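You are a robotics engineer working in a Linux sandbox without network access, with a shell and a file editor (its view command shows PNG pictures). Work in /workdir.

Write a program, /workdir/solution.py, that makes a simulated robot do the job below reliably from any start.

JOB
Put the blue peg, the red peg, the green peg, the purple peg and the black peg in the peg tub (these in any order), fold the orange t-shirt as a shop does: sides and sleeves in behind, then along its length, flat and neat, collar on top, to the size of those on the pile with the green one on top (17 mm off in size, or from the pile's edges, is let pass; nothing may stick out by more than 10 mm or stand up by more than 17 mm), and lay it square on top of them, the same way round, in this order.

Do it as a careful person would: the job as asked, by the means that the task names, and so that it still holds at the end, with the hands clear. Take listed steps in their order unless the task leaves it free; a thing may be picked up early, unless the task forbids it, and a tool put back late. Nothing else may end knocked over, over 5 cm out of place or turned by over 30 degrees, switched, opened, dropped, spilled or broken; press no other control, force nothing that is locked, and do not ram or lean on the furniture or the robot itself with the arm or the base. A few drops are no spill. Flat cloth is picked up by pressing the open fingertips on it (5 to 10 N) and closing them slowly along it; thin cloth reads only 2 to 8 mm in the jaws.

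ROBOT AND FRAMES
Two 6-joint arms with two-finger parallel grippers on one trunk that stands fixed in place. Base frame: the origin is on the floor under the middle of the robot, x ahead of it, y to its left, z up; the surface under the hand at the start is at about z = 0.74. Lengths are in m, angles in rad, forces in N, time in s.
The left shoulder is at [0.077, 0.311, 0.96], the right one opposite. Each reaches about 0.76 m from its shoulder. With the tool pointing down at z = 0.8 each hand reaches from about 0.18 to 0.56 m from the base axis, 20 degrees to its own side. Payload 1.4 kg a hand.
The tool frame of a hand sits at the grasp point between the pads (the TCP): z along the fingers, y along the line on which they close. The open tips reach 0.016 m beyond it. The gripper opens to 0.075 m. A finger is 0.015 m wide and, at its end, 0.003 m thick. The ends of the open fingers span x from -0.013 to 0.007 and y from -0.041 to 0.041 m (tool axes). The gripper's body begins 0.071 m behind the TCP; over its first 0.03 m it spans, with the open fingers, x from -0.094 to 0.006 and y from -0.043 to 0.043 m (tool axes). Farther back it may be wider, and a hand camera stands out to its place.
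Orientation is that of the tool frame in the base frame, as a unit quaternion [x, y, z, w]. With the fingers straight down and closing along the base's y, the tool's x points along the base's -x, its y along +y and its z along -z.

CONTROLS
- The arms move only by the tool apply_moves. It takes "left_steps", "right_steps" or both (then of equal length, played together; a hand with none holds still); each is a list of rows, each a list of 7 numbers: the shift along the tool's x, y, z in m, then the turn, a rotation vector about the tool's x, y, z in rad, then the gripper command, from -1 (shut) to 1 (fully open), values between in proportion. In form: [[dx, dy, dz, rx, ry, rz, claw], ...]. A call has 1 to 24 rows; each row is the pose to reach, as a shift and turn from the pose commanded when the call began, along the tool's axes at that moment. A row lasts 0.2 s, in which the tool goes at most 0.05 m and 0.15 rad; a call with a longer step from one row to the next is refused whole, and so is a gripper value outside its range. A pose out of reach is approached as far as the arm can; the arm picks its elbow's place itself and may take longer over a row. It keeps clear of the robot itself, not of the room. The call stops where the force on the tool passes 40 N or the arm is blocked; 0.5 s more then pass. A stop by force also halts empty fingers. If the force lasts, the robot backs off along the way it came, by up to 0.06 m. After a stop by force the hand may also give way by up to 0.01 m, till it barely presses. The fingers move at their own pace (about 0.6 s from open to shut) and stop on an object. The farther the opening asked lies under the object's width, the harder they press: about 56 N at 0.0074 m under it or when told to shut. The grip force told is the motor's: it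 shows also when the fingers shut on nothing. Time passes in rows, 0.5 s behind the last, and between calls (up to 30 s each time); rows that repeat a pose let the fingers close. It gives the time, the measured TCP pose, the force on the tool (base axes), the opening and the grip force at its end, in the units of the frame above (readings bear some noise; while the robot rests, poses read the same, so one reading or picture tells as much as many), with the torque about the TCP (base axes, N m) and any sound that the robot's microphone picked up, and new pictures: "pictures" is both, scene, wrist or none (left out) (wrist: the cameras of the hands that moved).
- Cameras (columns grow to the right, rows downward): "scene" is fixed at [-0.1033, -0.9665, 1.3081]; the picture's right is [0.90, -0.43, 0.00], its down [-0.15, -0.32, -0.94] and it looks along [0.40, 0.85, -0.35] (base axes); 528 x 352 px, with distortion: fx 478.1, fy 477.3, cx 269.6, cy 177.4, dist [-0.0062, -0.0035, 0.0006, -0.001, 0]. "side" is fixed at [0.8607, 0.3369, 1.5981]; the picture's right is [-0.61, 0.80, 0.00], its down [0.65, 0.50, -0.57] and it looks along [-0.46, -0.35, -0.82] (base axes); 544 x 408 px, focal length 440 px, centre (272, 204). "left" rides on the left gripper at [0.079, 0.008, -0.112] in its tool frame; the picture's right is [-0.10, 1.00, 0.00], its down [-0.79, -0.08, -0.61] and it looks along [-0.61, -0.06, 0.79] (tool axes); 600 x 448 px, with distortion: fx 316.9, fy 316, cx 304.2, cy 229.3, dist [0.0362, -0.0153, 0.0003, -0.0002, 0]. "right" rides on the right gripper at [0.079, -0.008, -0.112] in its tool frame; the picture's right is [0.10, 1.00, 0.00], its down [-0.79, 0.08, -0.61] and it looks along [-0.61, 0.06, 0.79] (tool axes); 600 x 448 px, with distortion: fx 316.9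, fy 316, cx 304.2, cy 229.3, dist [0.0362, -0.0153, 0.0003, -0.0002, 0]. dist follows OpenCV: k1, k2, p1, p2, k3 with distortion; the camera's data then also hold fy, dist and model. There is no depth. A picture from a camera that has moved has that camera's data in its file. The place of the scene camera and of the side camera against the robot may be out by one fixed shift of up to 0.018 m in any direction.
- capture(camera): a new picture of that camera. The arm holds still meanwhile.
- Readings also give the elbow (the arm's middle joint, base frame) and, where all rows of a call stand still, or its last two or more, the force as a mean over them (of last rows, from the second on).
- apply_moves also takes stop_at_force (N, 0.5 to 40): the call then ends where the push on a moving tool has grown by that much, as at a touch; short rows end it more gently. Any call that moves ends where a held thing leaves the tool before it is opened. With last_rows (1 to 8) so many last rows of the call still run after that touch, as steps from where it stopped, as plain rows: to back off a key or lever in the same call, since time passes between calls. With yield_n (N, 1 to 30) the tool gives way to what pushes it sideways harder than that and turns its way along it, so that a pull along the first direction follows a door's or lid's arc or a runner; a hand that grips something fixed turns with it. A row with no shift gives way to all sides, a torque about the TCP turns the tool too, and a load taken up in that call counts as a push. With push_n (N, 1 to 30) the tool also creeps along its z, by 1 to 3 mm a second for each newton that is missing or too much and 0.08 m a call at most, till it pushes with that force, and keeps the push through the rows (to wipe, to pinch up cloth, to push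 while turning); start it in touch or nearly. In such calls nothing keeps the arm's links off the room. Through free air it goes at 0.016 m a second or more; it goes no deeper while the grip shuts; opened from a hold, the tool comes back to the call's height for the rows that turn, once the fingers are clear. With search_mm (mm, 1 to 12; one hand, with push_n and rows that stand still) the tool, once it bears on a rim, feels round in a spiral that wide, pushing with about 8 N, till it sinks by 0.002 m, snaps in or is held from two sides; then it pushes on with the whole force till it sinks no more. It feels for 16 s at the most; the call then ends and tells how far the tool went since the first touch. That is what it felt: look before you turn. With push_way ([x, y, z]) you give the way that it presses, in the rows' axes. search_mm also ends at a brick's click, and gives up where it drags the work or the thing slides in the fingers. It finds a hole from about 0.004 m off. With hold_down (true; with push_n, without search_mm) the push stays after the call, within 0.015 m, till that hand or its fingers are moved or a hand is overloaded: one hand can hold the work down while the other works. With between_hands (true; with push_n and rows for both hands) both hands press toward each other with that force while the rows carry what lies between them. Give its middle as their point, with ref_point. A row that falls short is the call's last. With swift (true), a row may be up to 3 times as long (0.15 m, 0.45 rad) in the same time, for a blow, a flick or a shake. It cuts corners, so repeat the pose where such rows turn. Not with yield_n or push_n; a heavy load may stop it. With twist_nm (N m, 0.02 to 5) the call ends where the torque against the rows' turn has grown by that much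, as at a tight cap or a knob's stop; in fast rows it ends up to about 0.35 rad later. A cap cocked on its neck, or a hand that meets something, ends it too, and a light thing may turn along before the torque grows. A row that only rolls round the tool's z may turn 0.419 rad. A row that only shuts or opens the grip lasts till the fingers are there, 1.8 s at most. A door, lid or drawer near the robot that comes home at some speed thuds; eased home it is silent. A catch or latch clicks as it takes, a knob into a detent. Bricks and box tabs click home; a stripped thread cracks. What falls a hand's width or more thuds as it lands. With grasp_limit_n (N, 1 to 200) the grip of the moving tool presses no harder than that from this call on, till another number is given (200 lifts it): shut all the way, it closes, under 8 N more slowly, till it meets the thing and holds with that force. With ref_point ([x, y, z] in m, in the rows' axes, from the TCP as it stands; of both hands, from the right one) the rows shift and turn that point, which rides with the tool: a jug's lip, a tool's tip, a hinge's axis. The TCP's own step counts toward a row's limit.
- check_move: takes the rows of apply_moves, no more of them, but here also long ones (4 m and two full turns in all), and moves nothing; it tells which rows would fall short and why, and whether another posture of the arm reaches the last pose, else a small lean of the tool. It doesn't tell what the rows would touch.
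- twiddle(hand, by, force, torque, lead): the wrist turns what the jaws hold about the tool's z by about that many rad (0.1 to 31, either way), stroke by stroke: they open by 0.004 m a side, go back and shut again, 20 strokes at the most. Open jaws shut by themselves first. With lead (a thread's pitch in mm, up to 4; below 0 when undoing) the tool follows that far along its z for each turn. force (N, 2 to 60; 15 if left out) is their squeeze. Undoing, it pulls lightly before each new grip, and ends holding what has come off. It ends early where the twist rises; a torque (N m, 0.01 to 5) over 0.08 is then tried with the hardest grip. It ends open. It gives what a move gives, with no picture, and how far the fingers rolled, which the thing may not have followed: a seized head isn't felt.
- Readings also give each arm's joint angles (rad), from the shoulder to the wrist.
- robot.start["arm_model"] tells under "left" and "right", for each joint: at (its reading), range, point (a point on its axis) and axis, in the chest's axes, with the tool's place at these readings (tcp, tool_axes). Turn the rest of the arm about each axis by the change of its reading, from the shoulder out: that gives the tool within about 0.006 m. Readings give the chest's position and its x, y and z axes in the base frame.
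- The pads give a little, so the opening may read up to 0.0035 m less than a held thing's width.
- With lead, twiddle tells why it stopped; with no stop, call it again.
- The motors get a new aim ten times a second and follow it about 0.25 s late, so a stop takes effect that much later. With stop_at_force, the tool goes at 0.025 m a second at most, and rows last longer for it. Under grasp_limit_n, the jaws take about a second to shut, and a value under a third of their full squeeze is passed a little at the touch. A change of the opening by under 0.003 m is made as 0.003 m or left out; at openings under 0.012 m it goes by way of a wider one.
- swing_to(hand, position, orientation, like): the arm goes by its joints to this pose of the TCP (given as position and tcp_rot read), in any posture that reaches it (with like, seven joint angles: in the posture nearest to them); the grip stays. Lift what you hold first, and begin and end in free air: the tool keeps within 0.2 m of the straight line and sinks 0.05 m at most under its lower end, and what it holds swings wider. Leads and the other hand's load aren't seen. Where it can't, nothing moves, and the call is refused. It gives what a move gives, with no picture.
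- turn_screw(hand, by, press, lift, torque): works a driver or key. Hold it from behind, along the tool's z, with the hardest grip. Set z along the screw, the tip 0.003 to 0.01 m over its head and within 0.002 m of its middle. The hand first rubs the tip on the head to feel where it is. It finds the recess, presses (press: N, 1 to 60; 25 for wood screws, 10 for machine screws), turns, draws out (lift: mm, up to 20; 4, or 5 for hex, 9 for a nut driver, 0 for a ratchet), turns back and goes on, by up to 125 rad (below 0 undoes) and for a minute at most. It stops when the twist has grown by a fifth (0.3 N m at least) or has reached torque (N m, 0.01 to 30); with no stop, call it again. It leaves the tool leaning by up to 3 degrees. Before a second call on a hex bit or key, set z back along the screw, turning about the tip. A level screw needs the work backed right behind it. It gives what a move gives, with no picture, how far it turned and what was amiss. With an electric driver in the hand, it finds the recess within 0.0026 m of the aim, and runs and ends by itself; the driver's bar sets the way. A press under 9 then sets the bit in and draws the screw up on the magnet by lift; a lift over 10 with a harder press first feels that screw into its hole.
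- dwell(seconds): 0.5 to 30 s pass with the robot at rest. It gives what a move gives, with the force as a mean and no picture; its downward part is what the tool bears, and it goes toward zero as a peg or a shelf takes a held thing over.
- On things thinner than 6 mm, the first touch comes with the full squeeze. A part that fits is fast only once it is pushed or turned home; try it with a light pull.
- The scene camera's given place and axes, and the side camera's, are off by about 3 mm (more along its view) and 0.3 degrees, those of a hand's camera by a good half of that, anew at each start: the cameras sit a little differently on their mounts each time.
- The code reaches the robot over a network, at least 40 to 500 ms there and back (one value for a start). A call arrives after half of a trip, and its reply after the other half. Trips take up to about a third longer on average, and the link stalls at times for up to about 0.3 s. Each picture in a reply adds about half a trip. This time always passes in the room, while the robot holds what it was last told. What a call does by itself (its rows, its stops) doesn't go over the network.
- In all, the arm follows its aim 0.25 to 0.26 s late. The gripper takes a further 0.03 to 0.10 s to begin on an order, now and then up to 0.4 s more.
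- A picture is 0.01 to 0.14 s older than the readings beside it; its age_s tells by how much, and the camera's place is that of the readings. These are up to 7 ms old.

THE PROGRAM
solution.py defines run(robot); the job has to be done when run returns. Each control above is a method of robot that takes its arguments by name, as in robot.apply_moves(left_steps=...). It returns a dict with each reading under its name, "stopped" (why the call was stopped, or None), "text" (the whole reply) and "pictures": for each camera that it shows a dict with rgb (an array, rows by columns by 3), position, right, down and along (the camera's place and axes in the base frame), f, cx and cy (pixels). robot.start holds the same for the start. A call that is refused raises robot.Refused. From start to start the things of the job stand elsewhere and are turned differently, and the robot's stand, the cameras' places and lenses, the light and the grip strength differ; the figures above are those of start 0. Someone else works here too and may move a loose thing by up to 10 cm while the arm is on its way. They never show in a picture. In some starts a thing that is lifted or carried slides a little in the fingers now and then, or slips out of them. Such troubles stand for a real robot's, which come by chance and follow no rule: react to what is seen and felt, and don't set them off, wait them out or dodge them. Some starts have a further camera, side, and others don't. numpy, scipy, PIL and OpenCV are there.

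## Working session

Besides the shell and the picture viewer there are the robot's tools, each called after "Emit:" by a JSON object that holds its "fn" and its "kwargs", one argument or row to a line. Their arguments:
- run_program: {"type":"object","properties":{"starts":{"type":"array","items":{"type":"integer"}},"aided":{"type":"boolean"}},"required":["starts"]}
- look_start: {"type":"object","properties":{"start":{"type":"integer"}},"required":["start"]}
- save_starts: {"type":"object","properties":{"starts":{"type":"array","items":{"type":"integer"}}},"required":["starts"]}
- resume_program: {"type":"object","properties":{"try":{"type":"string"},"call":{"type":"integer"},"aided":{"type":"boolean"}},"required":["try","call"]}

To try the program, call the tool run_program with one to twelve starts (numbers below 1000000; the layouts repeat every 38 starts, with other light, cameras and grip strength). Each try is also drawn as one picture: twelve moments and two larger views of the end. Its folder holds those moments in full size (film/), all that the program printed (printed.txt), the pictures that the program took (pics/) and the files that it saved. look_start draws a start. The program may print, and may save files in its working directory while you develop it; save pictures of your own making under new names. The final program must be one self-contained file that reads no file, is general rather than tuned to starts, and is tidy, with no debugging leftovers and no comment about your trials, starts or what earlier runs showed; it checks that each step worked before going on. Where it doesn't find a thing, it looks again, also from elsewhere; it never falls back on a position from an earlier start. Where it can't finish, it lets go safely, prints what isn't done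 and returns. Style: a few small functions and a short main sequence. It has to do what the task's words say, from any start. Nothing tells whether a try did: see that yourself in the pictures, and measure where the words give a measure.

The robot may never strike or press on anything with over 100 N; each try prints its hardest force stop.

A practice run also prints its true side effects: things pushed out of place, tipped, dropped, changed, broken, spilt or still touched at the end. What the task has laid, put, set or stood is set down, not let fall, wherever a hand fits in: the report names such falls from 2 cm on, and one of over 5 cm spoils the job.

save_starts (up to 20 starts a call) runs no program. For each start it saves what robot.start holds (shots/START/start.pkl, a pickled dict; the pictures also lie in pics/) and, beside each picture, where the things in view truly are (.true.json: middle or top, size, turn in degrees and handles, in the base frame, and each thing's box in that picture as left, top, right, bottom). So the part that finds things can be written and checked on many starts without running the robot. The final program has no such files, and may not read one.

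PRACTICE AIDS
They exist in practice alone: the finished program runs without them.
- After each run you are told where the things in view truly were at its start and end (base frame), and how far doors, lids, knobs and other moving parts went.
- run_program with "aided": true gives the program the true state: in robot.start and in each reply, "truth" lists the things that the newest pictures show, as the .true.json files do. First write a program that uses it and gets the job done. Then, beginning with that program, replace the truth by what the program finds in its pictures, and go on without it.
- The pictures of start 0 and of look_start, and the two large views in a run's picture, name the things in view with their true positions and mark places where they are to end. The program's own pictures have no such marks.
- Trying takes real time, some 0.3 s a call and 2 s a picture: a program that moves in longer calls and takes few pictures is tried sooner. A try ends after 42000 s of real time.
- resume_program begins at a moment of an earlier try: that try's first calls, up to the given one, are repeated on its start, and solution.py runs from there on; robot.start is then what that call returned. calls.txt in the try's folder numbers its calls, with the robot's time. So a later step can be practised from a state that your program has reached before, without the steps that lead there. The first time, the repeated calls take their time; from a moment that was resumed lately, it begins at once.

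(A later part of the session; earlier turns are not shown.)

```bash
cd /workdir; sed -n 1,330p src/c_cloth.py
```

```text
# ---------------------------------------------------------------- handling cloth

PACKET = np.array([0.229, 0.189])
PILE_TOP = TABLE + 0.042
NARROW = 0.016                                  # with this opening the fingers hide little of a picture
BESIDE = 0.007                                  # how far beside an edge the outer fingertip is set down
THIN, THICK = 0.034, 0.042                      # openings for pinching an edge of the shirt, and the fold across it


def retry(step, times=3):
    """Repeats a step that fails."""
    for _ in range(times - 1):
        try:
            return step()
        except Failed as e:
            note(None, "RETRY", e)
    return step()


def stance(arm, p, yaw, side=0, tilt=0, least=-25):
    """The hand's orientation nearest to a wanted one (in degrees) with which it reaches a place and the air above it."""
    options = [(abs(t - tilt - 1) + 2 * abs(turn) + 1.5 * abs(lean), t, turn, lean)
               for t, turn, lean in product(range(least, 56, 5), (0, -12, 12, -25, 25), (0, -10, 10, -20, 20, -35, 35))]
    for _, t, turn, lean in sorted(options):
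        R = pointing(yaw + rad(turn), rad(t), rad(side + lean))
        if arm.reaches(p, R) and arm.reaches(p + 0.02 * UP - 0.02 * R[:, 2], R):
            return R
    raise Failed(f"the place {np.round(p[:2], 2)} is out of the {arm.name} arm's reach")


def hover(rig, arm, p, R, z):
    """The shirt's outline, taken to lie at the height z, from just above a place that the hand is going to touch."""
    rig.go(arm, p + 0.03 * UP - 0.03 * R[:, 2], R, OPEN)
    pic = rig.look(arm)
    return pic.ground(pic.cloth, z)


def touch(rig, hands, gap, press, rise):
    """Sets the open fingertips of one hand or both down from a small height and presses them on."""
    for arm, (p, R) in hands.items():
        if np.linalg.norm(arm.goal()[0] - p) > 0.12:
            rig.go(arm, p + (rise + 0.015) * UP - 0.02 * R[:, 2], R, gap)
    for arm, (p, R) in hands.items():
        arm.line(p + rise * UP, R, gap, pace=0.02)
    rig.settle(*hands)
    for arm, (p, R) in hands.items():
        arm.line(p, R, pace=0.008).stay(press=press)
    rig.play()
    for arm in hands:
        note(rig, "touch", arm=arm, snap=len(hands) > 1)


def holding(arms, least=0.0008):
    return all(least < arm.opening < 0.015 for arm in arms)


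def let_go(rig, arms, onward, gap=0.02, sweep=0.025):
    """Opens the fingers and strokes what they held flat."""
    for arm in arms:
        p = arm.goal()[0]
        arm.line(p + 0.004 * onward, gap=gap).line(p + 0.008 * onward).line(p + sweep * onward + 0.006 * UP, pace=0.01)
        arm.line(p + (sweep + 0.005) * onward + 0.04 * UP)
    rig.play()


def put_down(rig):
    """Lowers whatever the hands still hold, and opens them."""
    for arm in rig.arms:
        p = arm.goal()[0]
        if arm.gap == 0 and arm.opening > 0.0008:
            tops = [box[2] for box in rig.obstacles.values() if box[2] < TRAVEL and box_distance(at(p, 0)[None], *box)[0] < 0.03]
            with suppress(Failed):
                arm.line(at(p, max([TABLE, *tops]) + 0.02), pace=0.015)
    rig.play()
    for arm in rig.arms:
        if arm.gap == 0:
            arm.stay(3, gap=0.04)
    rig.play()


def pinch(rig, hands, inward, gap, rise, least):
    """Pinches edges up: one fingertip goes down beside the edge and closes on the other, which holds the cloth."""
    across = {arm: at(R[:, 1], 0) * np.sign(R[:, 1] @ inward) for arm, (_, R) in hands.items()}
    inner = {arm: edge + (gap - BESIDE) * across[arm] for arm, (edge, _) in hands.items()}
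    touch(rig, {arm: (inner[arm] - gap / 2 * across[arm], hands[arm][1]) for arm in hands}, gap, 4.0, rise)
    for i, width in enumerate([*np.linspace(gap, 0.013, int((gap - 0.013) / 0.007) + 2)[1:], 0, 0, 0]):
        for arm in hands:
            arm.step(inner[arm] - max(width / 2, 0.002) * across[arm], hands[arm][1], width, 4.0 - 0.4 * (i % 2))
    done = rig.play()
    for arm in hands:
        note(rig, "shut", arm=arm, snap=len(hands) > 1)
    if not (done and holding(hands, least)):
        let_go(rig, hands, -inward)
        raise Failed("the shirt could not be pinched")


def drag(rig, start, end, spot, z, press):
    """Presses the open fingertips on a spot of a thing and slides that from one pose to another; gives the pose aimed at."""
    arm, turn, options = rig.right, end[2] - start[2], []
    first, last = placed(start, spot, z), placed(end, spot, z)

    def tilts(p, yaw):
        return [t for t in rad(sorted(range(-25, 56, 5), key=abs))
                if arm.reaches(p, pointing(yaw, t)) and arm.reaches(p + 0.03 * UP, pointing(yaw, t))]

    for off in rad(np.arange(-60, 61, 12)):
        yaw = (arm.bearing(first) + arm.bearing(last) - turn) / 2 + off
        options += [(abs(a) + abs(b) + 0.1 * abs(off), yaw, a, b) for a, b in product(tilts(first, yaw)[:1], tilts(last, yaw + turn)[:1])]
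    if abs(turn) > 1 and min(options, default=[1])[0] > 0.6:
        return drag(rig, start, np.r_[end[:2], start[2] + turn / 3], spot, z, press)
    if not options:
        raise Failed(f"the way from {np.round(start[:2], 2)} to {np.round(end[:2], 2)} is out of reach")
    _, yaw, a, b = min(options)
    touch(rig, {arm: (first, pointing(yaw, a))}, OPEN, press, 0.016 if z < TABLE + 0.01 else 0.03)
    for s in np.linspace(0, 1, int(max(np.linalg.norm(last - first) / 0.012, abs(turn) / 0.08)) + 2)[1:]:
        arm.step(placed(start + s * (end - start), spot, z), pointing(yaw + 1.025 * s * turn, a + s * (b - a)), press=press)
    arm.stay(press=0.9 * press)
    rig.play()
    note(rig, "dragged", last - arm.pose()[0], arm=arm)
    here = at(arm.pose()[0], z)
    arm.line(here).line(here + 0.03 * UP)
    rig.play()
    return end


class Hold:
    """Both hands pinch the end of the folded shirt that lies away from its collar."""

    def __init__(self, rig, pose, outline, gap):
        self.rig, self.grips, self.offsets = rig, {}, {}
        end, ahead, hands = np.percentile(outline[:, 0], 3), heading(pose[2]), {}

        def grip(points, side):
            v = edge_at(points, end + 0.05, side) - 0.022
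            return median(points[(np.abs(side * points[:, 1] - v) < 0.012) & (np.abs(points[:, 0] - end) < 0.04), 0]), side * v

        for arm in (rig.right, rig.left):
            side = self.side(arm, pose)
            u, v = grip(outline, side)
            p = placed(pose, (u, v), TABLE + 0.001)
            R = self.facing(arm, p + 0.012 * ahead, pose, 4)
            seen = placed(pose, grip(local(pose, hover(rig, arm, p + 0.012 * ahead + 0.01 * UP, R, TABLE + 0.005)), side), p[2])
            note(rig, "grip", arm.name, np.array([u, v]), "offset", seen - p)
            if np.linalg.norm(seen - p) > 0.025:
                raise Failed("the shirt has moved")
            self.grips[arm], self.offsets[arm], hands[arm] = (u + gap - BESIDE, side * v), seen - p, (seen, R)
        self.u = np.mean([u for u, _ in self.grips.values()])
        pinch(rig, hands, ahead, gap, 0.028, 0.002)

    @staticmethod
    def side(arm, frame):
        return arm.side * np.sign(np.cos(frame[2]))

    def facing(self, arm, p, frame, lean):
        """The hand points to the shirt's middle line, leaning out of the other hand's way."""
        side = self.side(arm, frame)
        return stance(arm, p, frame[2] - side * np.pi / 2, side * lean, 25, 25)

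    def poses(self, frame, u, z, slope):
        """The hands' poses at a place along a frame and a height, with the cloth hanging from them at a slope in degrees."""
        cos, sin = heading(rad(slope))[:2]
        places = {arm: placed(frame, (u + (depth - self.u) * cos, self.side(arm, frame) * v), z - (depth - self.u) * sin) + self.offsets[arm]
                  for arm, (depth, v) in self.grips.items()}
        return {arm: (p, self.facing(arm, p, frame, 5 + 17 * cos)) for arm, p in places.items()}

    def reaches(self, frame, *way):
        with suppress(Failed):
            return self.poses(frame, *way)

    def carry(self, frame, *ways, again=True):
        """Takes the hands through some (place along a frame, height, slope)."""
        for way in ways:
            ends = self.poses(frame, *way)
            count = int(max(np.linalg.norm(p - arm.goal()[0]) for arm, (p, _) in ends.items()) / 0.016) + 1
            for arm, (p, R) in ends.items():
                p0, R0 = arm.goal()
                for s in np.arange(1, count + 1) / count:
                    arm.step(p0 + s * (p - p0), blend(R0, R, s))
        done = self.rig.play()
        for arm in self.grips:
            note(self.rig, "carried", done, arm=arm, snap=True)
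        if not holding(self.grips):
            raise Failed("the shirt slipped out of a hand")
        if not done and again:
            self.carry(frame, ways[-1], again=False)

    def lift(self, frame, *way):
        """Lifts the end a little; if it slips, puts it back."""
        low = {arm: arm.goal() for arm in self.grips}
        try:
            self.carry(frame, way)
        except Failed:
            for arm, (p, R) in low.items():
                arm.line(p + 0.005 * UP, R, pace=0.015)
            let_go(self.rig, self.grips, -heading(frame[2]))
            raise


# ---------------------------------------------------------------- folding the shirt

ALONG, LINES = (0.02, 0.34), (0.082, 0.088)     # the side folds: distances from the hem, and from the middle line
RIM_POINTS = np.vstack([np.linspace(a, b, int(np.linalg.norm(b - a) / 0.005) + 2) for a, b in zip(OUTLINE, np.roll(OUTLINE, -1, 0))])


def see_shirt(rig, shirt, known):
    """The shirt's pose, found by a known part of its outline, and its whole outline in that frame."""
    rig.park(rig.left)
    for _ in range(3):
        pics = [rig.overlook(rig.right, placed(shirt, (0.22, 0.11 * side)), 0.39, -side * rad(75), NARROW) for side in (1, -1)]
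        points = np.vstack([pic.ground(pic.cloth, TABLE + 0.004) for pic in pics])
        before, shirt = shirt, align(known, points, shirt)
        note(rig, "shirt", shirt, shirt - before, pics=pics)
        if np.linalg.norm(shirt[:2] - before[:2]) < 0.04:
            break
    return shirt, local(shirt, points)


def bring_near(rig, shirt, outline, edge, too_far):
    """Slides the shirt, as far as there is room, till it is within easy reach; gives its new pose, or None if it stays."""
    rim = placed(shirt, outline[::15])
    hem = min(rim[:, 0])

    def room(shift):
        return min(box_distance(rim + shift, *rig.obstacles[name]).min() for name in ("pile", "tub"))

    def cost(shift):
        overhang = max(min(edge + 0.01, hem), 0.245) - hem - shift[0]
        return (max(too_far(shift), 0) + 0.2 * np.linalg.norm(shift) + 0.015 * shift.any()
                + 3 * max(overhang, 0) + 3 * max(least - room(shift), 0))

    least = min(0.04, room(0))
    shift = min((np.array([x, y, 0]) / 100 for x, y in product(range(-12, 10), range(-14, 21))), key=cost)
    note(rig, "slide", shift, "edge", edge, "room", room(0), room(shift), "far", too_far(0 * shift), too_far(shift))
    if not shift.any():
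        return None
    right, left = edge_at(outline, 0.13, -1), edge_at(outline, 0.13, 1)
    way = local((0, 0, shirt[2]), shift / np.linalg.norm(shift))
    lead = min(0.15, ((left + right) / 2 - 0.06) / (abs(way[1]) + 1e-6))
    return drag(rig, shirt, shirt + shift, (0.23, 0.4 * (left - right)) + lead * way, CLOTH, 3.0)


def fold_corner(rig, shirt, side, guess, corner, lines, least):
    """Pinches the outline near a guess and lays it over the fold line, as the given corner of the open shirt or as it lies."""
    arm, inward = rig.right, -side * heading(shirt[2] + np.pi / 2)
    outward, within, along, lands, slack = ((135, 0.04, 0.02, 0.02, 0.01) if guess[0] < 0.07 else
                                            (76, 0.035 if corner is None else 0.07, -0.003, -0.011, 0.006))
    guess = placed(shirt, np.multiply(guess, [1, side]), CLOTH)
    points = hover(rig, arm, guess, stance(arm, guess + 0.015 * inward, shirt[2], -4 * side), CLOTH)
    points = points[np.linalg.norm(points - guess, axis=1) < within]
    if len(points) < 10:
        raise Failed("a corner of the shirt is not where it should be")
    seen = points[np.argsort(points @ heading(shirt[2] + side * rad(outward)))[-3:]].mean(0)
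    corner = local(shirt, seen) * [1, side] if corner is None else corner
    line = np.interp(corner[0], ALONG, lines)
    note(rig, "corner", side, corner, "line", line, "off", local(shirt, seen) - local(shirt, guess))
    place = at(seen, TABLE + 0.001) + along * heading(shirt[2])
    R0 = stance(arm, place + 0.012 * inward, shirt[2], -4 * side)
    pinch(rig, {arm: (place, R0)}, inward, THIN, 0.016, least)
    start, flap = arm.goal()[0], max(corner[1] + BESIDE - THIN - line, 0.015)
    end = placed(shirt, (corner[0] + lands, side * (line - flap + slack)), TABLE + (0.02 if side > 0 and flap > 0.1 else 0.012))
    R1 = stance(arm, end, shirt[2], 15 * side)
    for a in np.linspace(0, np.pi, int(np.linalg.norm(end - start) / 0.015) + 2)[1:]:
        share = 0.3 * (1 - np.cos(a)) + 0.4 * a / np.pi
        arm.line(start + share * (end - start) + 0.7 * flap * np.sin(a) * UP, blend(R0, R1, share))
    if not rig.play() and holding([arm]):
        arm.line(end, R1, pace=0.015)
        rig.play()
    note(rig, "laid", arm=arm)
    let_go(rig, [arm], inward)


def sticking_out(outline, side, lines):
    """What is left to fold on one side, as (where it lies, which corner of the open shirt it is, if known)."""
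    points = outline * [1, side]
    out = points[points[:, 1] > np.interp(points[:, 0], ALONG, lines) + 0.03]
    sleeve = out[out[:, 0] > 0.2]
    if len(out) < 15:
        return []
    if (np.linalg.norm(out - HALF[0], axis=1) < 0.015).any() and (sleeve[:, 1] > 0.22).any():
        return [(HALF[0], HALF[0]), ((0.295, 0.245), HALF[3])]
    tip = sleeve[sleeve[:, 1].argmax()] if len(sleeve) > 15 else out[(out @ [-0.4, 1]).argmax()]
    return [(tip, HALF[0] if tip[0] < 0.07 else HALF[3] if tip[1] > 0.2 else None)]


def fold_side(rig, shirt, outline, side, edge):
    """Folds one side and its sleeve in, then whatever still sticks out; the second side makes up the width."""
    lines, sleeves = np.array(LINES), [(0.32, 0.25), (0.32, 0.25 * side)]
    known = RIM_POINTS[RIM_POINTS[:, 1] > -0.04] if side < 0 else outline[outline[:, 1] < 0.06]
    moved = bring_near(rig, shirt, outline, edge, lambda shift: max(rig.right.span(p + shift) for p in placed(shirt, sleeves)) - 0.63)
    if moved is not None:
        shirt, outline = see_shirt(rig, moved, known)
    if side > 0:
        off = np.array([edge_at(outline, 0.07, -1), edge_at(outline, 0.31, -1)]) - lines + [0, 0.003]
        lines -= np.clip(0.65 * off, -0.015, 0.012)
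        note(rig, "right edge off", off)
    for attempt in range(7):
        jobs = sticking_out(outline, side, lines)
        if not jobs:
            return shirt, outline
        try:
            for job in jobs:
                fold_corner(rig, shirt, side, *job, lines, 0.0015 if attempt < 2 else 0.0008)
        except Failed as e:
            note(rig, "RETRY", e)
        shirt, outline = see_shirt(rig, shirt, known)
    raise Failed("a side of the shirt would not stay folded in")


def centred(shirt, outline):
    """The frame along the middle of the shirt with its sides folded, and the outline in it."""
    stations = np.array([0.04, 0.13, 0.22, 0.31, 0.39])
    right, left = (np.array([edge_at(outline, u, side) for u in stations]) for side in (-1, 1))
    slope, middle = np.polyfit(stations, (left - right) / 2, 1)
    note(None, "strip", right, left, "length", np.percentile(outline[:, 0], [3, 99.5]))
    return np.r_[placed(shirt, (0, middle))[:2], shirt[2] + slope], local((0, middle, slope), outline)


def fold_length(rig, strip, outline, edge):
    """Lifts the hem with both hands, which draws the shirt nearer, and lays it on the shoulders; gives the packet's rough pose."""
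    fold = max(edge + 0.04, 0.27)
    moved = bring_near(rig, strip, outline, edge, lambda shift: rig.left.span((fold + 0.17, strip[1] + shift[1] + 0.07)) - 0.58)

    def take():
        pose, rim = centred(*see_shirt(rig, strip if moved is None else moved, outline))
        hold = Hold(rig, pose, rim, THIN)
        hold.lift(pose, hold.u + 0.015, TABLE + 0.07, 60)
        return pose, rim, hold
```

```bash
cd /workdir; sed -n 330,800p src/c_cloth.py
```

```text
    strip, outline, hold = retry(take)
    back = hold.u + fold - 0.04 - strip[0]
    hold.carry(strip, (back, TABLE + 0.27, 85))
    hold.carry(strip, (back + 0.015, TABLE + 0.19, 95), (back + 0.08, TABLE + 0.168, 115), (back + 0.14, TABLE + 0.12, 140))
    pic = rig.look(rig.right)
    guess = np.r_[placed(strip, (fold - 0.22 - strip[0], 0))[:2], strip[2]]
    base = align(outline[(outline[:, 0] > 0.3) & (outline[:, 1] < 0.07)], pic.ground(pic.cloth, TABLE + 0.004) - hold.offsets[rig.right], guess, 0.02)
    note(rig, "base", local(guess, placed(base, (0.4, 0))) - (0.4, 0), base[2] - guess[2], pics=[pic])
    end = 0.445 - hold.u
    hold.carry(np.r_[placed(base, (0, 0.003))[:2], base[2]], (end - 0.02, TABLE + 0.055, 165), (end, TABLE + 0.025, 180))
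    rig.settle(*rig.arms, within=0.004)
    let_go(rig, rig.arms, heading(base[2]))
    return np.r_[placed(base, (0.34, 0))[:2], base[2]]


def fold_shirt(rig, shirt):
    """Folds the sides in and the hem up; gives the folded shirt's pose and the table's near edge."""
    find_pile(rig, placed(shirt, [(0.17, -0.42), (0.17, -0.55), (0.0, -0.45), (0.33, -0.45)]))
    shirt, outline = see_shirt(rig, shirt, RIM_POINTS)
    edge = table_edge(rig.overlook(rig.right, shirt, 0.35, rad(-80)), shirt)
    for side in (-1, 1):
        shirt, outline = fold_side(rig, shirt, outline, side, edge)
    save(rig, "strip", shirt=shirt, outline=outline, edge=edge)
    packet, size, _ = see_packet(rig, fold_length(rig, shirt, outline, edge), TABLE)
    if np.abs(size - PACKET).max() > 0.04:
        raise Failed(f"the folded shirt measures {np.round(size, 3)} m")
    return packet, edge


# ---------------------------------------------------------------- onto the pile

AROUND = np.array([[0, 0.2, 0], [0, -0.2, 0], [0.15, 0, 0]])


def find_pile(rig, places):
    """The pose of the pile's top shirt, from straight above it."""
    def see(pic):
        patch = max(pic.blobs("green", 1500), key=len, default=None)
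        if patch is not None and see_pile(pic) is None:
            pic = rig.overlook(rig.right, pic.ground(patch, PILE_TOP).mean(0), 0.4, -np.pi / 2, NARROW)
        return see_pile(pic)

    rig.obstacles.pop("pile", None)
    pile = search(rig, rig.right, "pile with the green t-shirt", see, places)
    again = see_pile(rig.overlook(rig.right, pile, 0.4, pile[2] - np.pi / 2, NARROW))
    pile = pile if again is None else again
    rig.obstacles["pile"] = pile, PACKET, PILE_TOP
    note(rig, "pile", pile, truth="green")
    return pile


def see_packet(rig, guess, z):
    """Pose (middle, heading to the collar), size and outline of the folded shirt that lies on the height z."""
    rig.park(rig.left)
    for _ in range(3):
        pic = rig.overlook(rig.right, guess, 0.355 + z - TABLE, wrap(guess[2], np.pi) + (np.pi / 2 if z == TABLE else -np.pi / 2), NARROW)
        if len(pic.cloth) < 100:
            pic = search(rig, rig.right, "folded shirt", lambda pic: pic if len(pic.cloth) > 100 else None, guess + AROUND)
        box = fit_box(pic, pic.cloth[::2], z + np.array([0.004, 0.016]))
        points = pic.ground(pic.cloth, z + 0.012)
        before, (guess, size) = guess, frame_round(points, guess[2] + wrap(box[0][2] - guess[2], np.pi / 2))
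        note(rig, "packet", guess, size, "fit", box[1], box[2], pics=[pic], truth="orange")
        if np.linalg.norm(guess[:2] - before[:2]) < 0.025:
            break
    return guess, size, local(guess, points)


def move_to(rig, see, pose, goal, z, press):
    """Slides a folded thing, with the fingertips pressed on it at the height z, till it is seen near a goal."""
    for attempt in range(4):
        way, turn = local(goal, pose), abs(pose[2] - goal[2])
        if np.linalg.norm(way) < 0.02 + 0.004 * attempt and turn < 0.2 + 0.03 * attempt:
            return pose
        lead = 0.04 * (z > TABLE + 0.03 and np.linalg.norm(way) > 0.1)
        pose = see(drag(rig, pose, goal, -lead * way / np.linalg.norm(way), z, press))
    if np.linalg.norm(pose[:2] - goal[:2]) > 0.04 or abs(pose[2] - goal[2]) > rad(22):
        raise Failed(f"a folded shirt could not be slid to {np.round(goal[:2], 2)}")
    return pose


BENDS = np.arange(-3, 3.1, 0.75)[:, None]       # curvatures along which two fingertips can steer the pile
STRIDES = 0.012 * np.arange(45)
SIDES = np.array([1, -1j])[:, None, None]       # which way its near and its left side are pushed; the plane is taken as complex
SPOTS = -SIDES * (PACKET[:, None, None] / 2 + 0.013j * BENDS)        # where they are pushed for each bend


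def arcs(arm, place, yaw, edge, spare):
    """Where pushes take the pile, by side, bend and stride: its places (NaN if out of reach) and headings."""
    yaw = np.asarray(yaw)[..., None, None, None] + BENDS * STRIDES * np.abs(SIDES)
    ahead = SIDES * np.exp(1j * yaw)
    place = np.asarray(place)[..., None, None, None] + STRIDES[1] * (np.cumsum(ahead, -1) - ahead)
    spot = place + SPOTS * np.exp(1j * yaw)
    out, camera = spot - complex(*arm.points[0, :2]), spot - 0.2 * ahead
    fits = np.abs(out) + spare < 0.505 + 0.175 * np.maximum(np.cos(np.angle(out / ahead)), -0.3)
    fits &= (spot.real - spare > edge + 0.04) & ((camera.real - spare > 0.2) | (camera.imag + spare < -0.56))
    return np.where(np.logical_and.accumulate(fits, -1) | (STRIDES == 0), place, np.nan), yaw


def steer(arm, pile, home, edge):
    """The first of the two pushes that take the pile nearest to its home: its way, its spot and the pile's poses."""
    def miss(place, yaw):
        return np.hypot(np.abs(place - complex(*home[:2])), 0.1 * (yaw - home[2]))

    places, yaws = arcs(arm, complex(*pile[:2]), pile[2], edge, 0)
    effort = (0.01 + 0.1 * SIDES.real + 0.005 * BENDS ** 2) * STRIDES
    cost = miss(*arcs(arm, places, yaws, edge, 0.035)) + 1.5 * effort + 0.004 * (STRIDES > 0)
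    cost = np.nan_to_num(cost, nan=9).min((3, 4, 5)) + effort + (STRIDES < 0.02)
    side, bend, last = np.unravel_index(cost.argmin(), cost.shape)
    path = np.c_[places[side, bend].real, places[side, bend].imag, yaws[side, bend]][:min(last + 1, 18)]
    if cost.min() < miss(complex(*pile[:2]), pile[2]):
        return SIDES[side, 0, 0], SPOTS[side, bend, 0], path
    return None


def push(rig, way, spot, path, height):
    """Pushes a side of the pile with the open fingertips, as far along a path as the hand gets; gives the pose aimed at."""
    arm = rig.right
    rig.obstacles.pop("pile", None)

    def poses(flip, tilt):
        stops = [(path[0], spot - 0.05 * way, 0.03), (path[0], spot - 0.025 * way, 0), *((pose, spot - 0.004 * way, 0) for pose in path)]
        hands = [(placed(pose, (c.real, c.imag), TABLE + height + up), pointing(pose[2] + np.angle(flip * way), rad(tilt)))
                 for pose, c, up in stops]
        return list(takewhile(lambda hand: arm.reaches(*hand), hands))

    hands = max(poses(-1, -30), poses(-1, -15), poses(1, 45), key=len)
    note(rig, "push", np.angle(way), np.array([spot.real, spot.imag]), path[0], "to", path[max(len(hands) - 3, 0)], "of", len(path), len(hands) - 2)
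    if len(hands) < 4:
        return path[0]
    rig.go(arm, *hands[0], OPEN)
    arm.line(*hands[1], pace=0.015)
    rig.settle(arm, within=0.003)
    for p, R in hands[2:]:
        arm.line(p, R, pace=0.015)
    arm.stay()
    rig.play()
    note(rig, "pushed", arm=arm, snap=True)
    arm.line(at(arm.pose()[0], p[2] + 0.015) - 0.025 * heading(path[len(hands) - 3, 2] + np.angle(way)))
    rig.play()
    return path[len(hands) - 3]


def push_back(rig, see, pile, home, edge):
    """Pushes the pile back to where it lay; gives its pose."""
    for attempt in range(8):
        note(rig, "home", local(pile, home), np.degrees(pile[2] - home[2]))
        there = np.linalg.norm(pile[:2] - home[:2]) < 0.016 + 0.002 * attempt and abs(pile[2] - home[2]) < 0.3
        plan = None if there else steer(rig.right, pile, home, edge)
        if plan is None:
            break
        pile = see(push(rig, *plan, 0.014 + 0.001 * attempt))
    return pile


def work_places(rig, edge):
    """Poses side by side for the folded shirt, turned round, and for the pile, in which both hands reach them."""
    def cost(p):
        room = box_distance(at(p, TABLE)[None], *rig.obstacles["tub"])[0]
        return p[0] - p[1] + 5 * max(0.16 - room, 0) + 5 * max(rig.right.span(p) - 0.46, 0)

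    x, y = min(np.array(list(product(max(edge + 0.1, 0.335) + np.arange(0, 0.06, 0.01), np.arange(-0.2, 0.01, 0.01)))), key=cost)
    return np.array([x, y, np.pi]), np.array([max(edge + 0.105, 0.385), y - 0.228, 0.05])


def pile_offsets(rig, pile):
    """How far each hand has to go from where it reckons, to put its corner of the shirt on the pile's corner."""
    offsets = {}
    for arm in rig.arms:
        p = placed(pile, (-0.09, arm.side * 0.07), PILE_TOP + 0.035)
        rig.go(arm, p, stance(arm, p, pile[2] - arm.side * np.pi / 2, arm.side * 15, 25, 25), OPEN)
        pic = rig.look(arm)
        points = local(pile, pic.ground(max(pic.blobs("green", 1500), key=len, default=[]), TABLE + 0.03))
        u = median(points[(np.abs(arm.side * points[:, 1] - 0.06) < 0.015) & (points[:, 0] < -0.07), 0])
        offsets[arm] = np.array([u + 0.108, arm.side * (edge_at(points, -0.06, arm.side) - 0.09)])
        note(rig, "probe", arm.name, offsets[arm])
        if np.linalg.norm(offsets[arm]) > 0.03:
            raise Failed("the pile has moved")
    common = np.mean([u for u, _ in offsets.values()])
    return {arm: placed((0, 0, pile[2]), (0.3 * u + 0.55 * common + 0.0015 * arm.side - 0.002, v + 0.003 * arm.side - 0.0045), 0)
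            for arm, (u, v) in offsets.items()}


def lay_on_pile(rig, packet, pile, offsets):
    """Lifts the folded shirt by its fold and lays it on the pile, collar end first."""
    def take():
        pose, size, outline = see_packet(rig, packet, TABLE)
        hold = Hold(rig, pose, outline, THICK)
        hold.lift(pose, hold.u + 0.003, TABLE + 0.05, 30)
        return pose, size[0] / 2, hold

    packet, half, hold = retry(take)
    hang = half - hold.u + 0.005
    top = PILE_TOP + hang + 0.03
    hold.carry(packet, (-0.02, top, 90))
    hold.offsets = offsets
    far = next((u for u in half + np.arange(0.04, -0.2, -0.02) if hold.reaches(pile, u, top, 80)), 0)
    note(rig, "far", far - half)
    hold.carry(pile, (far, top, 80), (far - 0.01, top - 0.055, 75))
    hold.carry(pile, (half - 0.07, PILE_TOP + 0.6 * hang, 50), (hold.u + 0.03, PILE_TOP + 0.05, 20), (hold.u, PILE_TOP + 0.022, 0))
    rig.settle(*rig.arms)
    note(rig, "down", arm=rig.left)
    note(rig, "down", arm=rig.right)
    let_go(rig, rig.arms, -heading(pile[2]), 0.025, 0.04)


def stack(rig, packet, edge):
    """Brings the pile within reach of both hands, lays the folded shirt over onto it, and pushes it back."""
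    turned, near = work_places(rig, edge)
    packet = move_to(rig, lambda guess: see_packet(rig, guess, TABLE)[0], packet, turned, TABLE + 0.015, 5.5)
    home = pile = find_pile(rig, [rig.obstacles["pile"][0]])

    def see(guess):
        return see_packet(rig, guess, PILE_TOP)[0] if covered else find_pile(rig, [guess, home])

    covered = False
    try:
        pile = move_to(rig, see, pile, near, PILE_TOP - 0.003, 6.5)
        try:
            offsets = pile_offsets(rig, pile)
        except Failed:
            rig.park(rig.left)
            pile = move_to(rig, see, see(pile), near, PILE_TOP - 0.003, 6.5)
            offsets = pile_offsets(rig, pile)
        save(rig, "near", packet=packet, pile=pile, home=home)
        lay_on_pile(rig, packet, pile, offsets)
        covered = True
        packet, size, outline = see_packet(rig, pile, PILE_TOP)
        note(rig, "LAID", local(pile, packet), np.degrees(packet[2] - pile[2]), size)
        save(rig, "laid", packet=packet, pile=pile, home=home)
    finally:
        put_down(rig)
        rig.park(rig.left)
        end = push_back(rig, see, pile if covered else see(pile), home, edge)
    edges = np.abs(np.percentile(local(pile, placed(packet, outline)), [1, 99], axis=0)) - PACKET / 2
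    if max(np.abs(edges).max(), np.abs(size - PACKET).max()) > 0.017:
        raise Failed(f"the shirt measures {np.round(size, 3)} m and lies up to {np.abs(edges).max():.3f} m off the pile's edges")
    if np.linalg.norm(end[:2] - home[:2]) > 0.05 or abs(end[2] - home[2]) > rad(30):
        raise Failed("the pile is not back in its place")
```

```bash
cd /workdir; cat dev/v.py; echo ------; cat dev/p8.py; echo ------; cat dev/p10.py; echo -----; cat dev/p9.py; echo ----; cat dev/p6.py; echo ----; cat dev/p1.py
```

```text
"""Helpers: load a run with its calibration; ortho views."""
import re
exec(open('/workdir/src/a_arm.py').read()+open('/workdir/src/b_see.py').read())
exec(open('/workdir/dev/ld.py').read())
class Run:
    def __init__(s,name):
        s.d=glob.glob('/workdir/runs/'+name)[-1]; s.name=s.d.split('/')[-1].replace('start','')
        s.st,s.arms,s.pics,s.log=load_run(s.d); s.txt=open(s.d+'/dev.txt').read()
        f=glob.glob(s.d+'/strip.pkl')+glob.glob(s.d+'/found.pkl')
        if f:
            A=pickle.load(open(f[0],'rb'))[1]
            for h,a in s.arms.items(): a.errors,a.shift=A[h]['errors'],A[h]['shift']
    def lines(s,tag):
        out=[]
        for l in s.txt.split('\n'):
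            m=re.match(r'\[.*?\] #(\d+) '+tag+r'\b(.*)',l)
            if m: out.append((int(m.group(1)),[float(x) for x in re.findall(r'-?\d+\.\d*(?:e-?\d+)?',m.group(2))]))
        return out
    def pic(s,call,hand='right'):
        return [p for p in s.pics if p.call<=call and p.arm.name==hand][-1]
    def truth(s,call,name):
        for _,_,r in s.log[:call][::-1]:
            for t in r.get('truth') or []:
                if name in t['name']: return t
def view(pic,pose,z,half=(0.16,0.14),res=0.001,box=None):
    U,V=np.meshgrid(np.arange(half[0],-half[0],-res),np.arange(half[1],-half[1],-res),indexing='ij')
    Gd=placed(pose,np.stack([U,V],-1),z); hid=pic.hidden; pic.__dict__['hidden']=np.zeros_like(hid)
    im=np.nan_to_num(np.dstack([pic.sample(pic.colour[...,k],Gd) for k in (2,1,0)])*215).clip(0,255).astype(np.uint8); pic.__dict__['hidden']=hid
    if box is not None:
        for g,col in ((0,(255,0,0)),(0.01,(0,0,255))):
            cv2.rectangle(im,(int((half[1]-box[1]/2-g)/res),int((half[0]-box[0]/2-g)/res)),(int((half[1]+box[1]/2+g)/res),int((half[0]+box[0]/2+g)/res)),col,1)
    return im
------
exec(open('/workdir/dev/v.py').read())
F=[];L=[]
for d in sys.argv[1:]:
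    r=Run(d); c,b=r.lines('base')[-1]; sh=[(k,v) for k,v in r.lines('shirt') if k<c][-1]; P=r.lines('packet')[0]
    pose=np.r_[placed(sh[1][:3],(0.23,0))[:2],sh[1][2]]
    pics=[p for p in r.pics if p.call<=sh[0]][-2:]
    F+=[view(pics[0],pose,0.744,half=(0.27,0.16),res=0.0012),view(pics[1],pose,0.744,half=(0.27,0.16),res=0.0012),view(r.pic(c),pose,0.744,half=(0.27,0.16),res=0.0012),view(r.pic(P[0]),pose,0.75,half=(0.27,0.16),res=0.0012)]
    L+=[r.name,'strip','base %.2f'%b[2],'packet']
mont(F,8,'/workdir/dev/a.png',0.9,L)
------
exec(open('/workdir/dev/v.py').read())
A=[];N=[]
names='grip hover touch shut open probe down cal hem dz yawpk neck0'.split()
for d in sorted(glob.glob('/workdir/runs/'+sys.argv[1])):
    r=Run(d.split('/')[-1])
    if not r.lines('LAID') or r.name in sys.argv[2:]: continue
    c,l=r.lines('LAID')[0]; pc=r.lines('probe')[-1][0]; dn=[k for k,v in r.lines('down') if pc<k<c][-1]
    kc,pk=[(k,v) for k,v in r.lines('packet') if pc<k<c-8][-1]; o0=r.truth(kc,'orange'); pile=np.array([v for k,v in r.lines('pile') if k<c][-1][:3])
    g0=r.truth(dn,'green t'); P=np.r_[g0['centre'][:2],rad(g0['yaw']+90)]; o=r.truth(dn,'orange')
    # the body's own axis: from its centre to its neck
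    n0=local(pk[:3],o0['neck'])-local(pk[:3],o0['centre']); n1=local(P,o['neck'])-local(P,o['centre'])
    turn=np.degrees(angle(n1)+angle(n0))      # mirrored by the flip
    g=[v for k,v in r.lines('grip (?:right|left)') if pc<k<c][-2:]; sp=abs(g[0][1]-g[1][1]); D=lambda a,b:np.degrees((a-b)/sp)
    sh=[v for k,v in r.lines('shut') if pc<k<c][-2:]; to=[v for k,v in r.lines('touch') if pc<k<c][-2:]; dv=[v for k,v in r.lines('down') if pc<k<c][-2:]
    pr={h:r.lines('probe '+h)[-1][1] for h in('right','left')}
    def q(k,h): return np.array([x for _,_,x in r.log[:k] if 'left_opening' in x][-1][h+'_joint angles'])[JOINTS]
    ks=[k for k,v in r.lines('shut') if pc<k<c][-2]
    S=[local(pk[:3],r.arms[h].corrected(q(ks,h))[0]) for h in('right','left')]; E=[local(pile,r.arms[h].corrected(q(dn,h))[0]) for h in('right','left')]
    fr=np.array(r.lines('found right')[0][1]); fl=np.array(r.lines('found left')[0][1]); p2=np.array([0.36,-0.08,0]); cal=(placed(fl[:3],local(fr[:3],p2))-p2)[0]
    hem=r.lines('grip left')[0][1][2]-r.lines('grip right')[0][1][2]
    A.append([turn,-D(S[0][0],S[1][0]),D(E[0][0],E[1][0]),-D(g[0][0],g[1][0]),D(g[0][2],g[1][2]),D(to[0][0],to[1][0])/1e3,D(sh[0][0],sh[1][0])/1e3,D(sh[0][-2],sh[1][-2]),D(pr['right'][0],pr['left'][0]),D(0,cal),D(0,hem),np.degrees(angle(n0)),np.degrees(wrap(pile[2]-P[2]))]); N.append(r.name)
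A=np.array(A); T='turn pick lay | grip hover touch shut open probe cal hem neck0 pileerr'.replace('| ','').split()
print('        ',' '.join(t.rjust(6) for t in T))
for n,a in zip(N,A): print(n.ljust(8),' '.join('%6.1f'%x for x in a))
print('mean    ',' '.join('%6.1f'%x for x in A.mean(0))); print('sd      ',' '.join('%6.1f'%x for x in A.std(0))); print('corr    ',' '.join('%6.2f'%x for x in np.corrcoef(A.T)[0]))
def fit(*k):
    X=np.c_[np.ones(len(A)),A[:,[T.index(x) for x in k]]]; w=np.linalg.lstsq(X,A[:,0],rcond=None)[0]; H=X@np.linalg.pinv(X); e=(A[:,0]-X@w)/(1-H.diagonal())
    print(k,w.round(2),'loo sd %.2f'%np.sqrt((e**2).mean()))
for k in (['pick'],['pick','lay'],['pick','lay','cal'],['pick','lay','probe'],['pick','lay','hem'],['pick','lay','hover'],['pick','lay','cal','probe'],['pick','lay','cal','open'],['pick','lay','cal','neck0'],['grip','hover','shut','lay','probe'],['grip','hover','shut','lay','cal'],['pick','lay','cal','pileerr']): fit(*k)
np.save('/tmp/A.npy',A)
-----
exec(open('/workdir/dev/v.py').read())
A=[]
for d in sorted(glob.glob('/workdir/runs/'+sys.argv[1])):
    r=Run(d.split('/')[-1])
    if not r.lines('LAID'): continue
    c,l=r.lines('LAID')[0]; pc=r.lines('probe')[-1][0]; dn=[k for k,v in r.lines('down') if pc<k<c][-1]
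    g0=r.truth(pc,'green t'); P0=np.r_[g0['centre'][:2],rad(g0['yaw']+90)]
    kc,pk=[(k,v) for k,v in r.lines('packet') if pc<k<c-8][-1]; o0=r.truth(kc,'orange')
    def st(k):
        g=r.truth(k,'green t'); o=r.truth(k,'orange'); P=np.r_[g['centre'][:2],rad(g['yaw']+90)]
        return np.r_[local(P0,g['centre']),local(P,o['neck']),local(P,o['centre'])]*1e3
    x=[x for _,_,x in r.log[:dn] if 'left_opening' in x][-1]; H=[]
    for h in('right','left'):
        p,_=r.arms[h].corrected(np.array(x[h+'_joint angles'])[JOINTS]); H+=[*(local(P0,p)*1e3),(p[2]-0.782)*1e3]
    g=[v for k,v in r.lines('grip (?:right|left)') if pc<k<c][-2:]; sh=[k for k,v in r.lines('shut') if pc<k<c][-2]-1
    x=[x for _,_,x in r.log[:sh] if 'left_opening' in x][-1]; o1=r.truth(sh,'orange'); D=[]
    for h in('right','left'):
        p,_=r.arms[h].corrected(np.array(x[h+'_joint angles'])[JOINTS]); D.append((p[0]-o1['neck'][0])*1e3)
    a,b=st(dn),st(c); A.append(np.r_[a,b-a,H,D,(o1['neck'][0]-o0['neck'][0])*1e3,pk[3]*1e3])
    print(r.name,'pile moved',a[:2].round(),'neck',a[2:4].round(),'ctr',a[4:].round(),'| release: pile',(b-a)[:2].round(),'neck',(b-a)[2:4].round(),'ctr',(b-a)[4:].round(),'| hands',np.round(H),'pinch-neck',np.round(A[-1][-4:]))
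A=np.array(A); print(A.mean(0).round(1)); print(A.std(0).round(1))
----
exec(open('/workdir/dev/v.py').read())
for d in sorted(glob.glob('/workdir/runs/'+sys.argv[1])):
    r=Run(d.split('/')[-1])
    if not r.lines('LAID'): continue
    c,l=r.lines('LAID')[0]; o=r.truth(c,'orange'); g=r.truth(c,'green t'); cr=r.truth(c,'cream')
    pose=np.r_[g['centre'][:2],rad(g['yaw']+90)]
    C=(local(pose,o['corners'])*1e3).round().astype(int)
    print(r.name,'ctr',(local(pose,o['centre'])*1e3).round(),'corners',C.tolist(),'z',[round((k[2]-0.782)*1e3) for k in o['corners']],'neck',(local(pose,o['neck'])*1e3).round(),'own',(local(pose,o['own_corners'])*1e3).round().astype(int).tolist(),'cream',(local(pose,cr['centre'])*1e3).round(),'seen',(np.array(l[:2])*1e3).round())
print(o,g)
----
exec(open('/workdir/dev/v.py').read())
for d in sorted(glob.glob('/workdir/runs/'+sys.argv[1])):
    r=Run(d.split('/')[-1]); a=r.arms['right']
    P=r.lines('push'); E=r.lines('pushed'); H=r.lines('home'); 
    def z(c):
        rep=[x for _,_,x in r.log[:c] if 'right_opening' in x][-1]; q=np.array(rep['right_joint angles'])[JOINTS]; p,R=a.corrected(q); return p,R,rep
    for c,v in E:
        pc,pv=[x for x in P if x[0]<c][-1]; p0,_,r0=z(c-2); p1,R,r1=z(c-1)
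        nxt=[k for k,_ in H if k>c]; k=nxt[0] if nxt else len(r.log)
        T={n:r.truth(k,n+' t-shirt') for n in('cream','green','orange')}
        s=''
        if T['cream'] and T['green']: s='g-c %s'%((np.array(T['green']['centre'][:2])-T['cream']['centre'][:2])*1e3).round()
        if T['orange'] and T['green']: s+=' o-g %s'%((np.array(T['orange']['centre'][:2])-T['green']['centre'][:2])*1e3).round()
        print(r.name,c,'way %.0f'%np.degrees(pv[0]),'at',p1[:2].round(2),'z0 %.0f z1 %.0f'%((p0[2]-TABLE)*1e3,(p1[2]-TABLE)*1e3),'err',v[:3],'tilt %.0f'%np.degrees(np.arccos(-R[2,2])),'F',r1['right_contact_force'],s)
```

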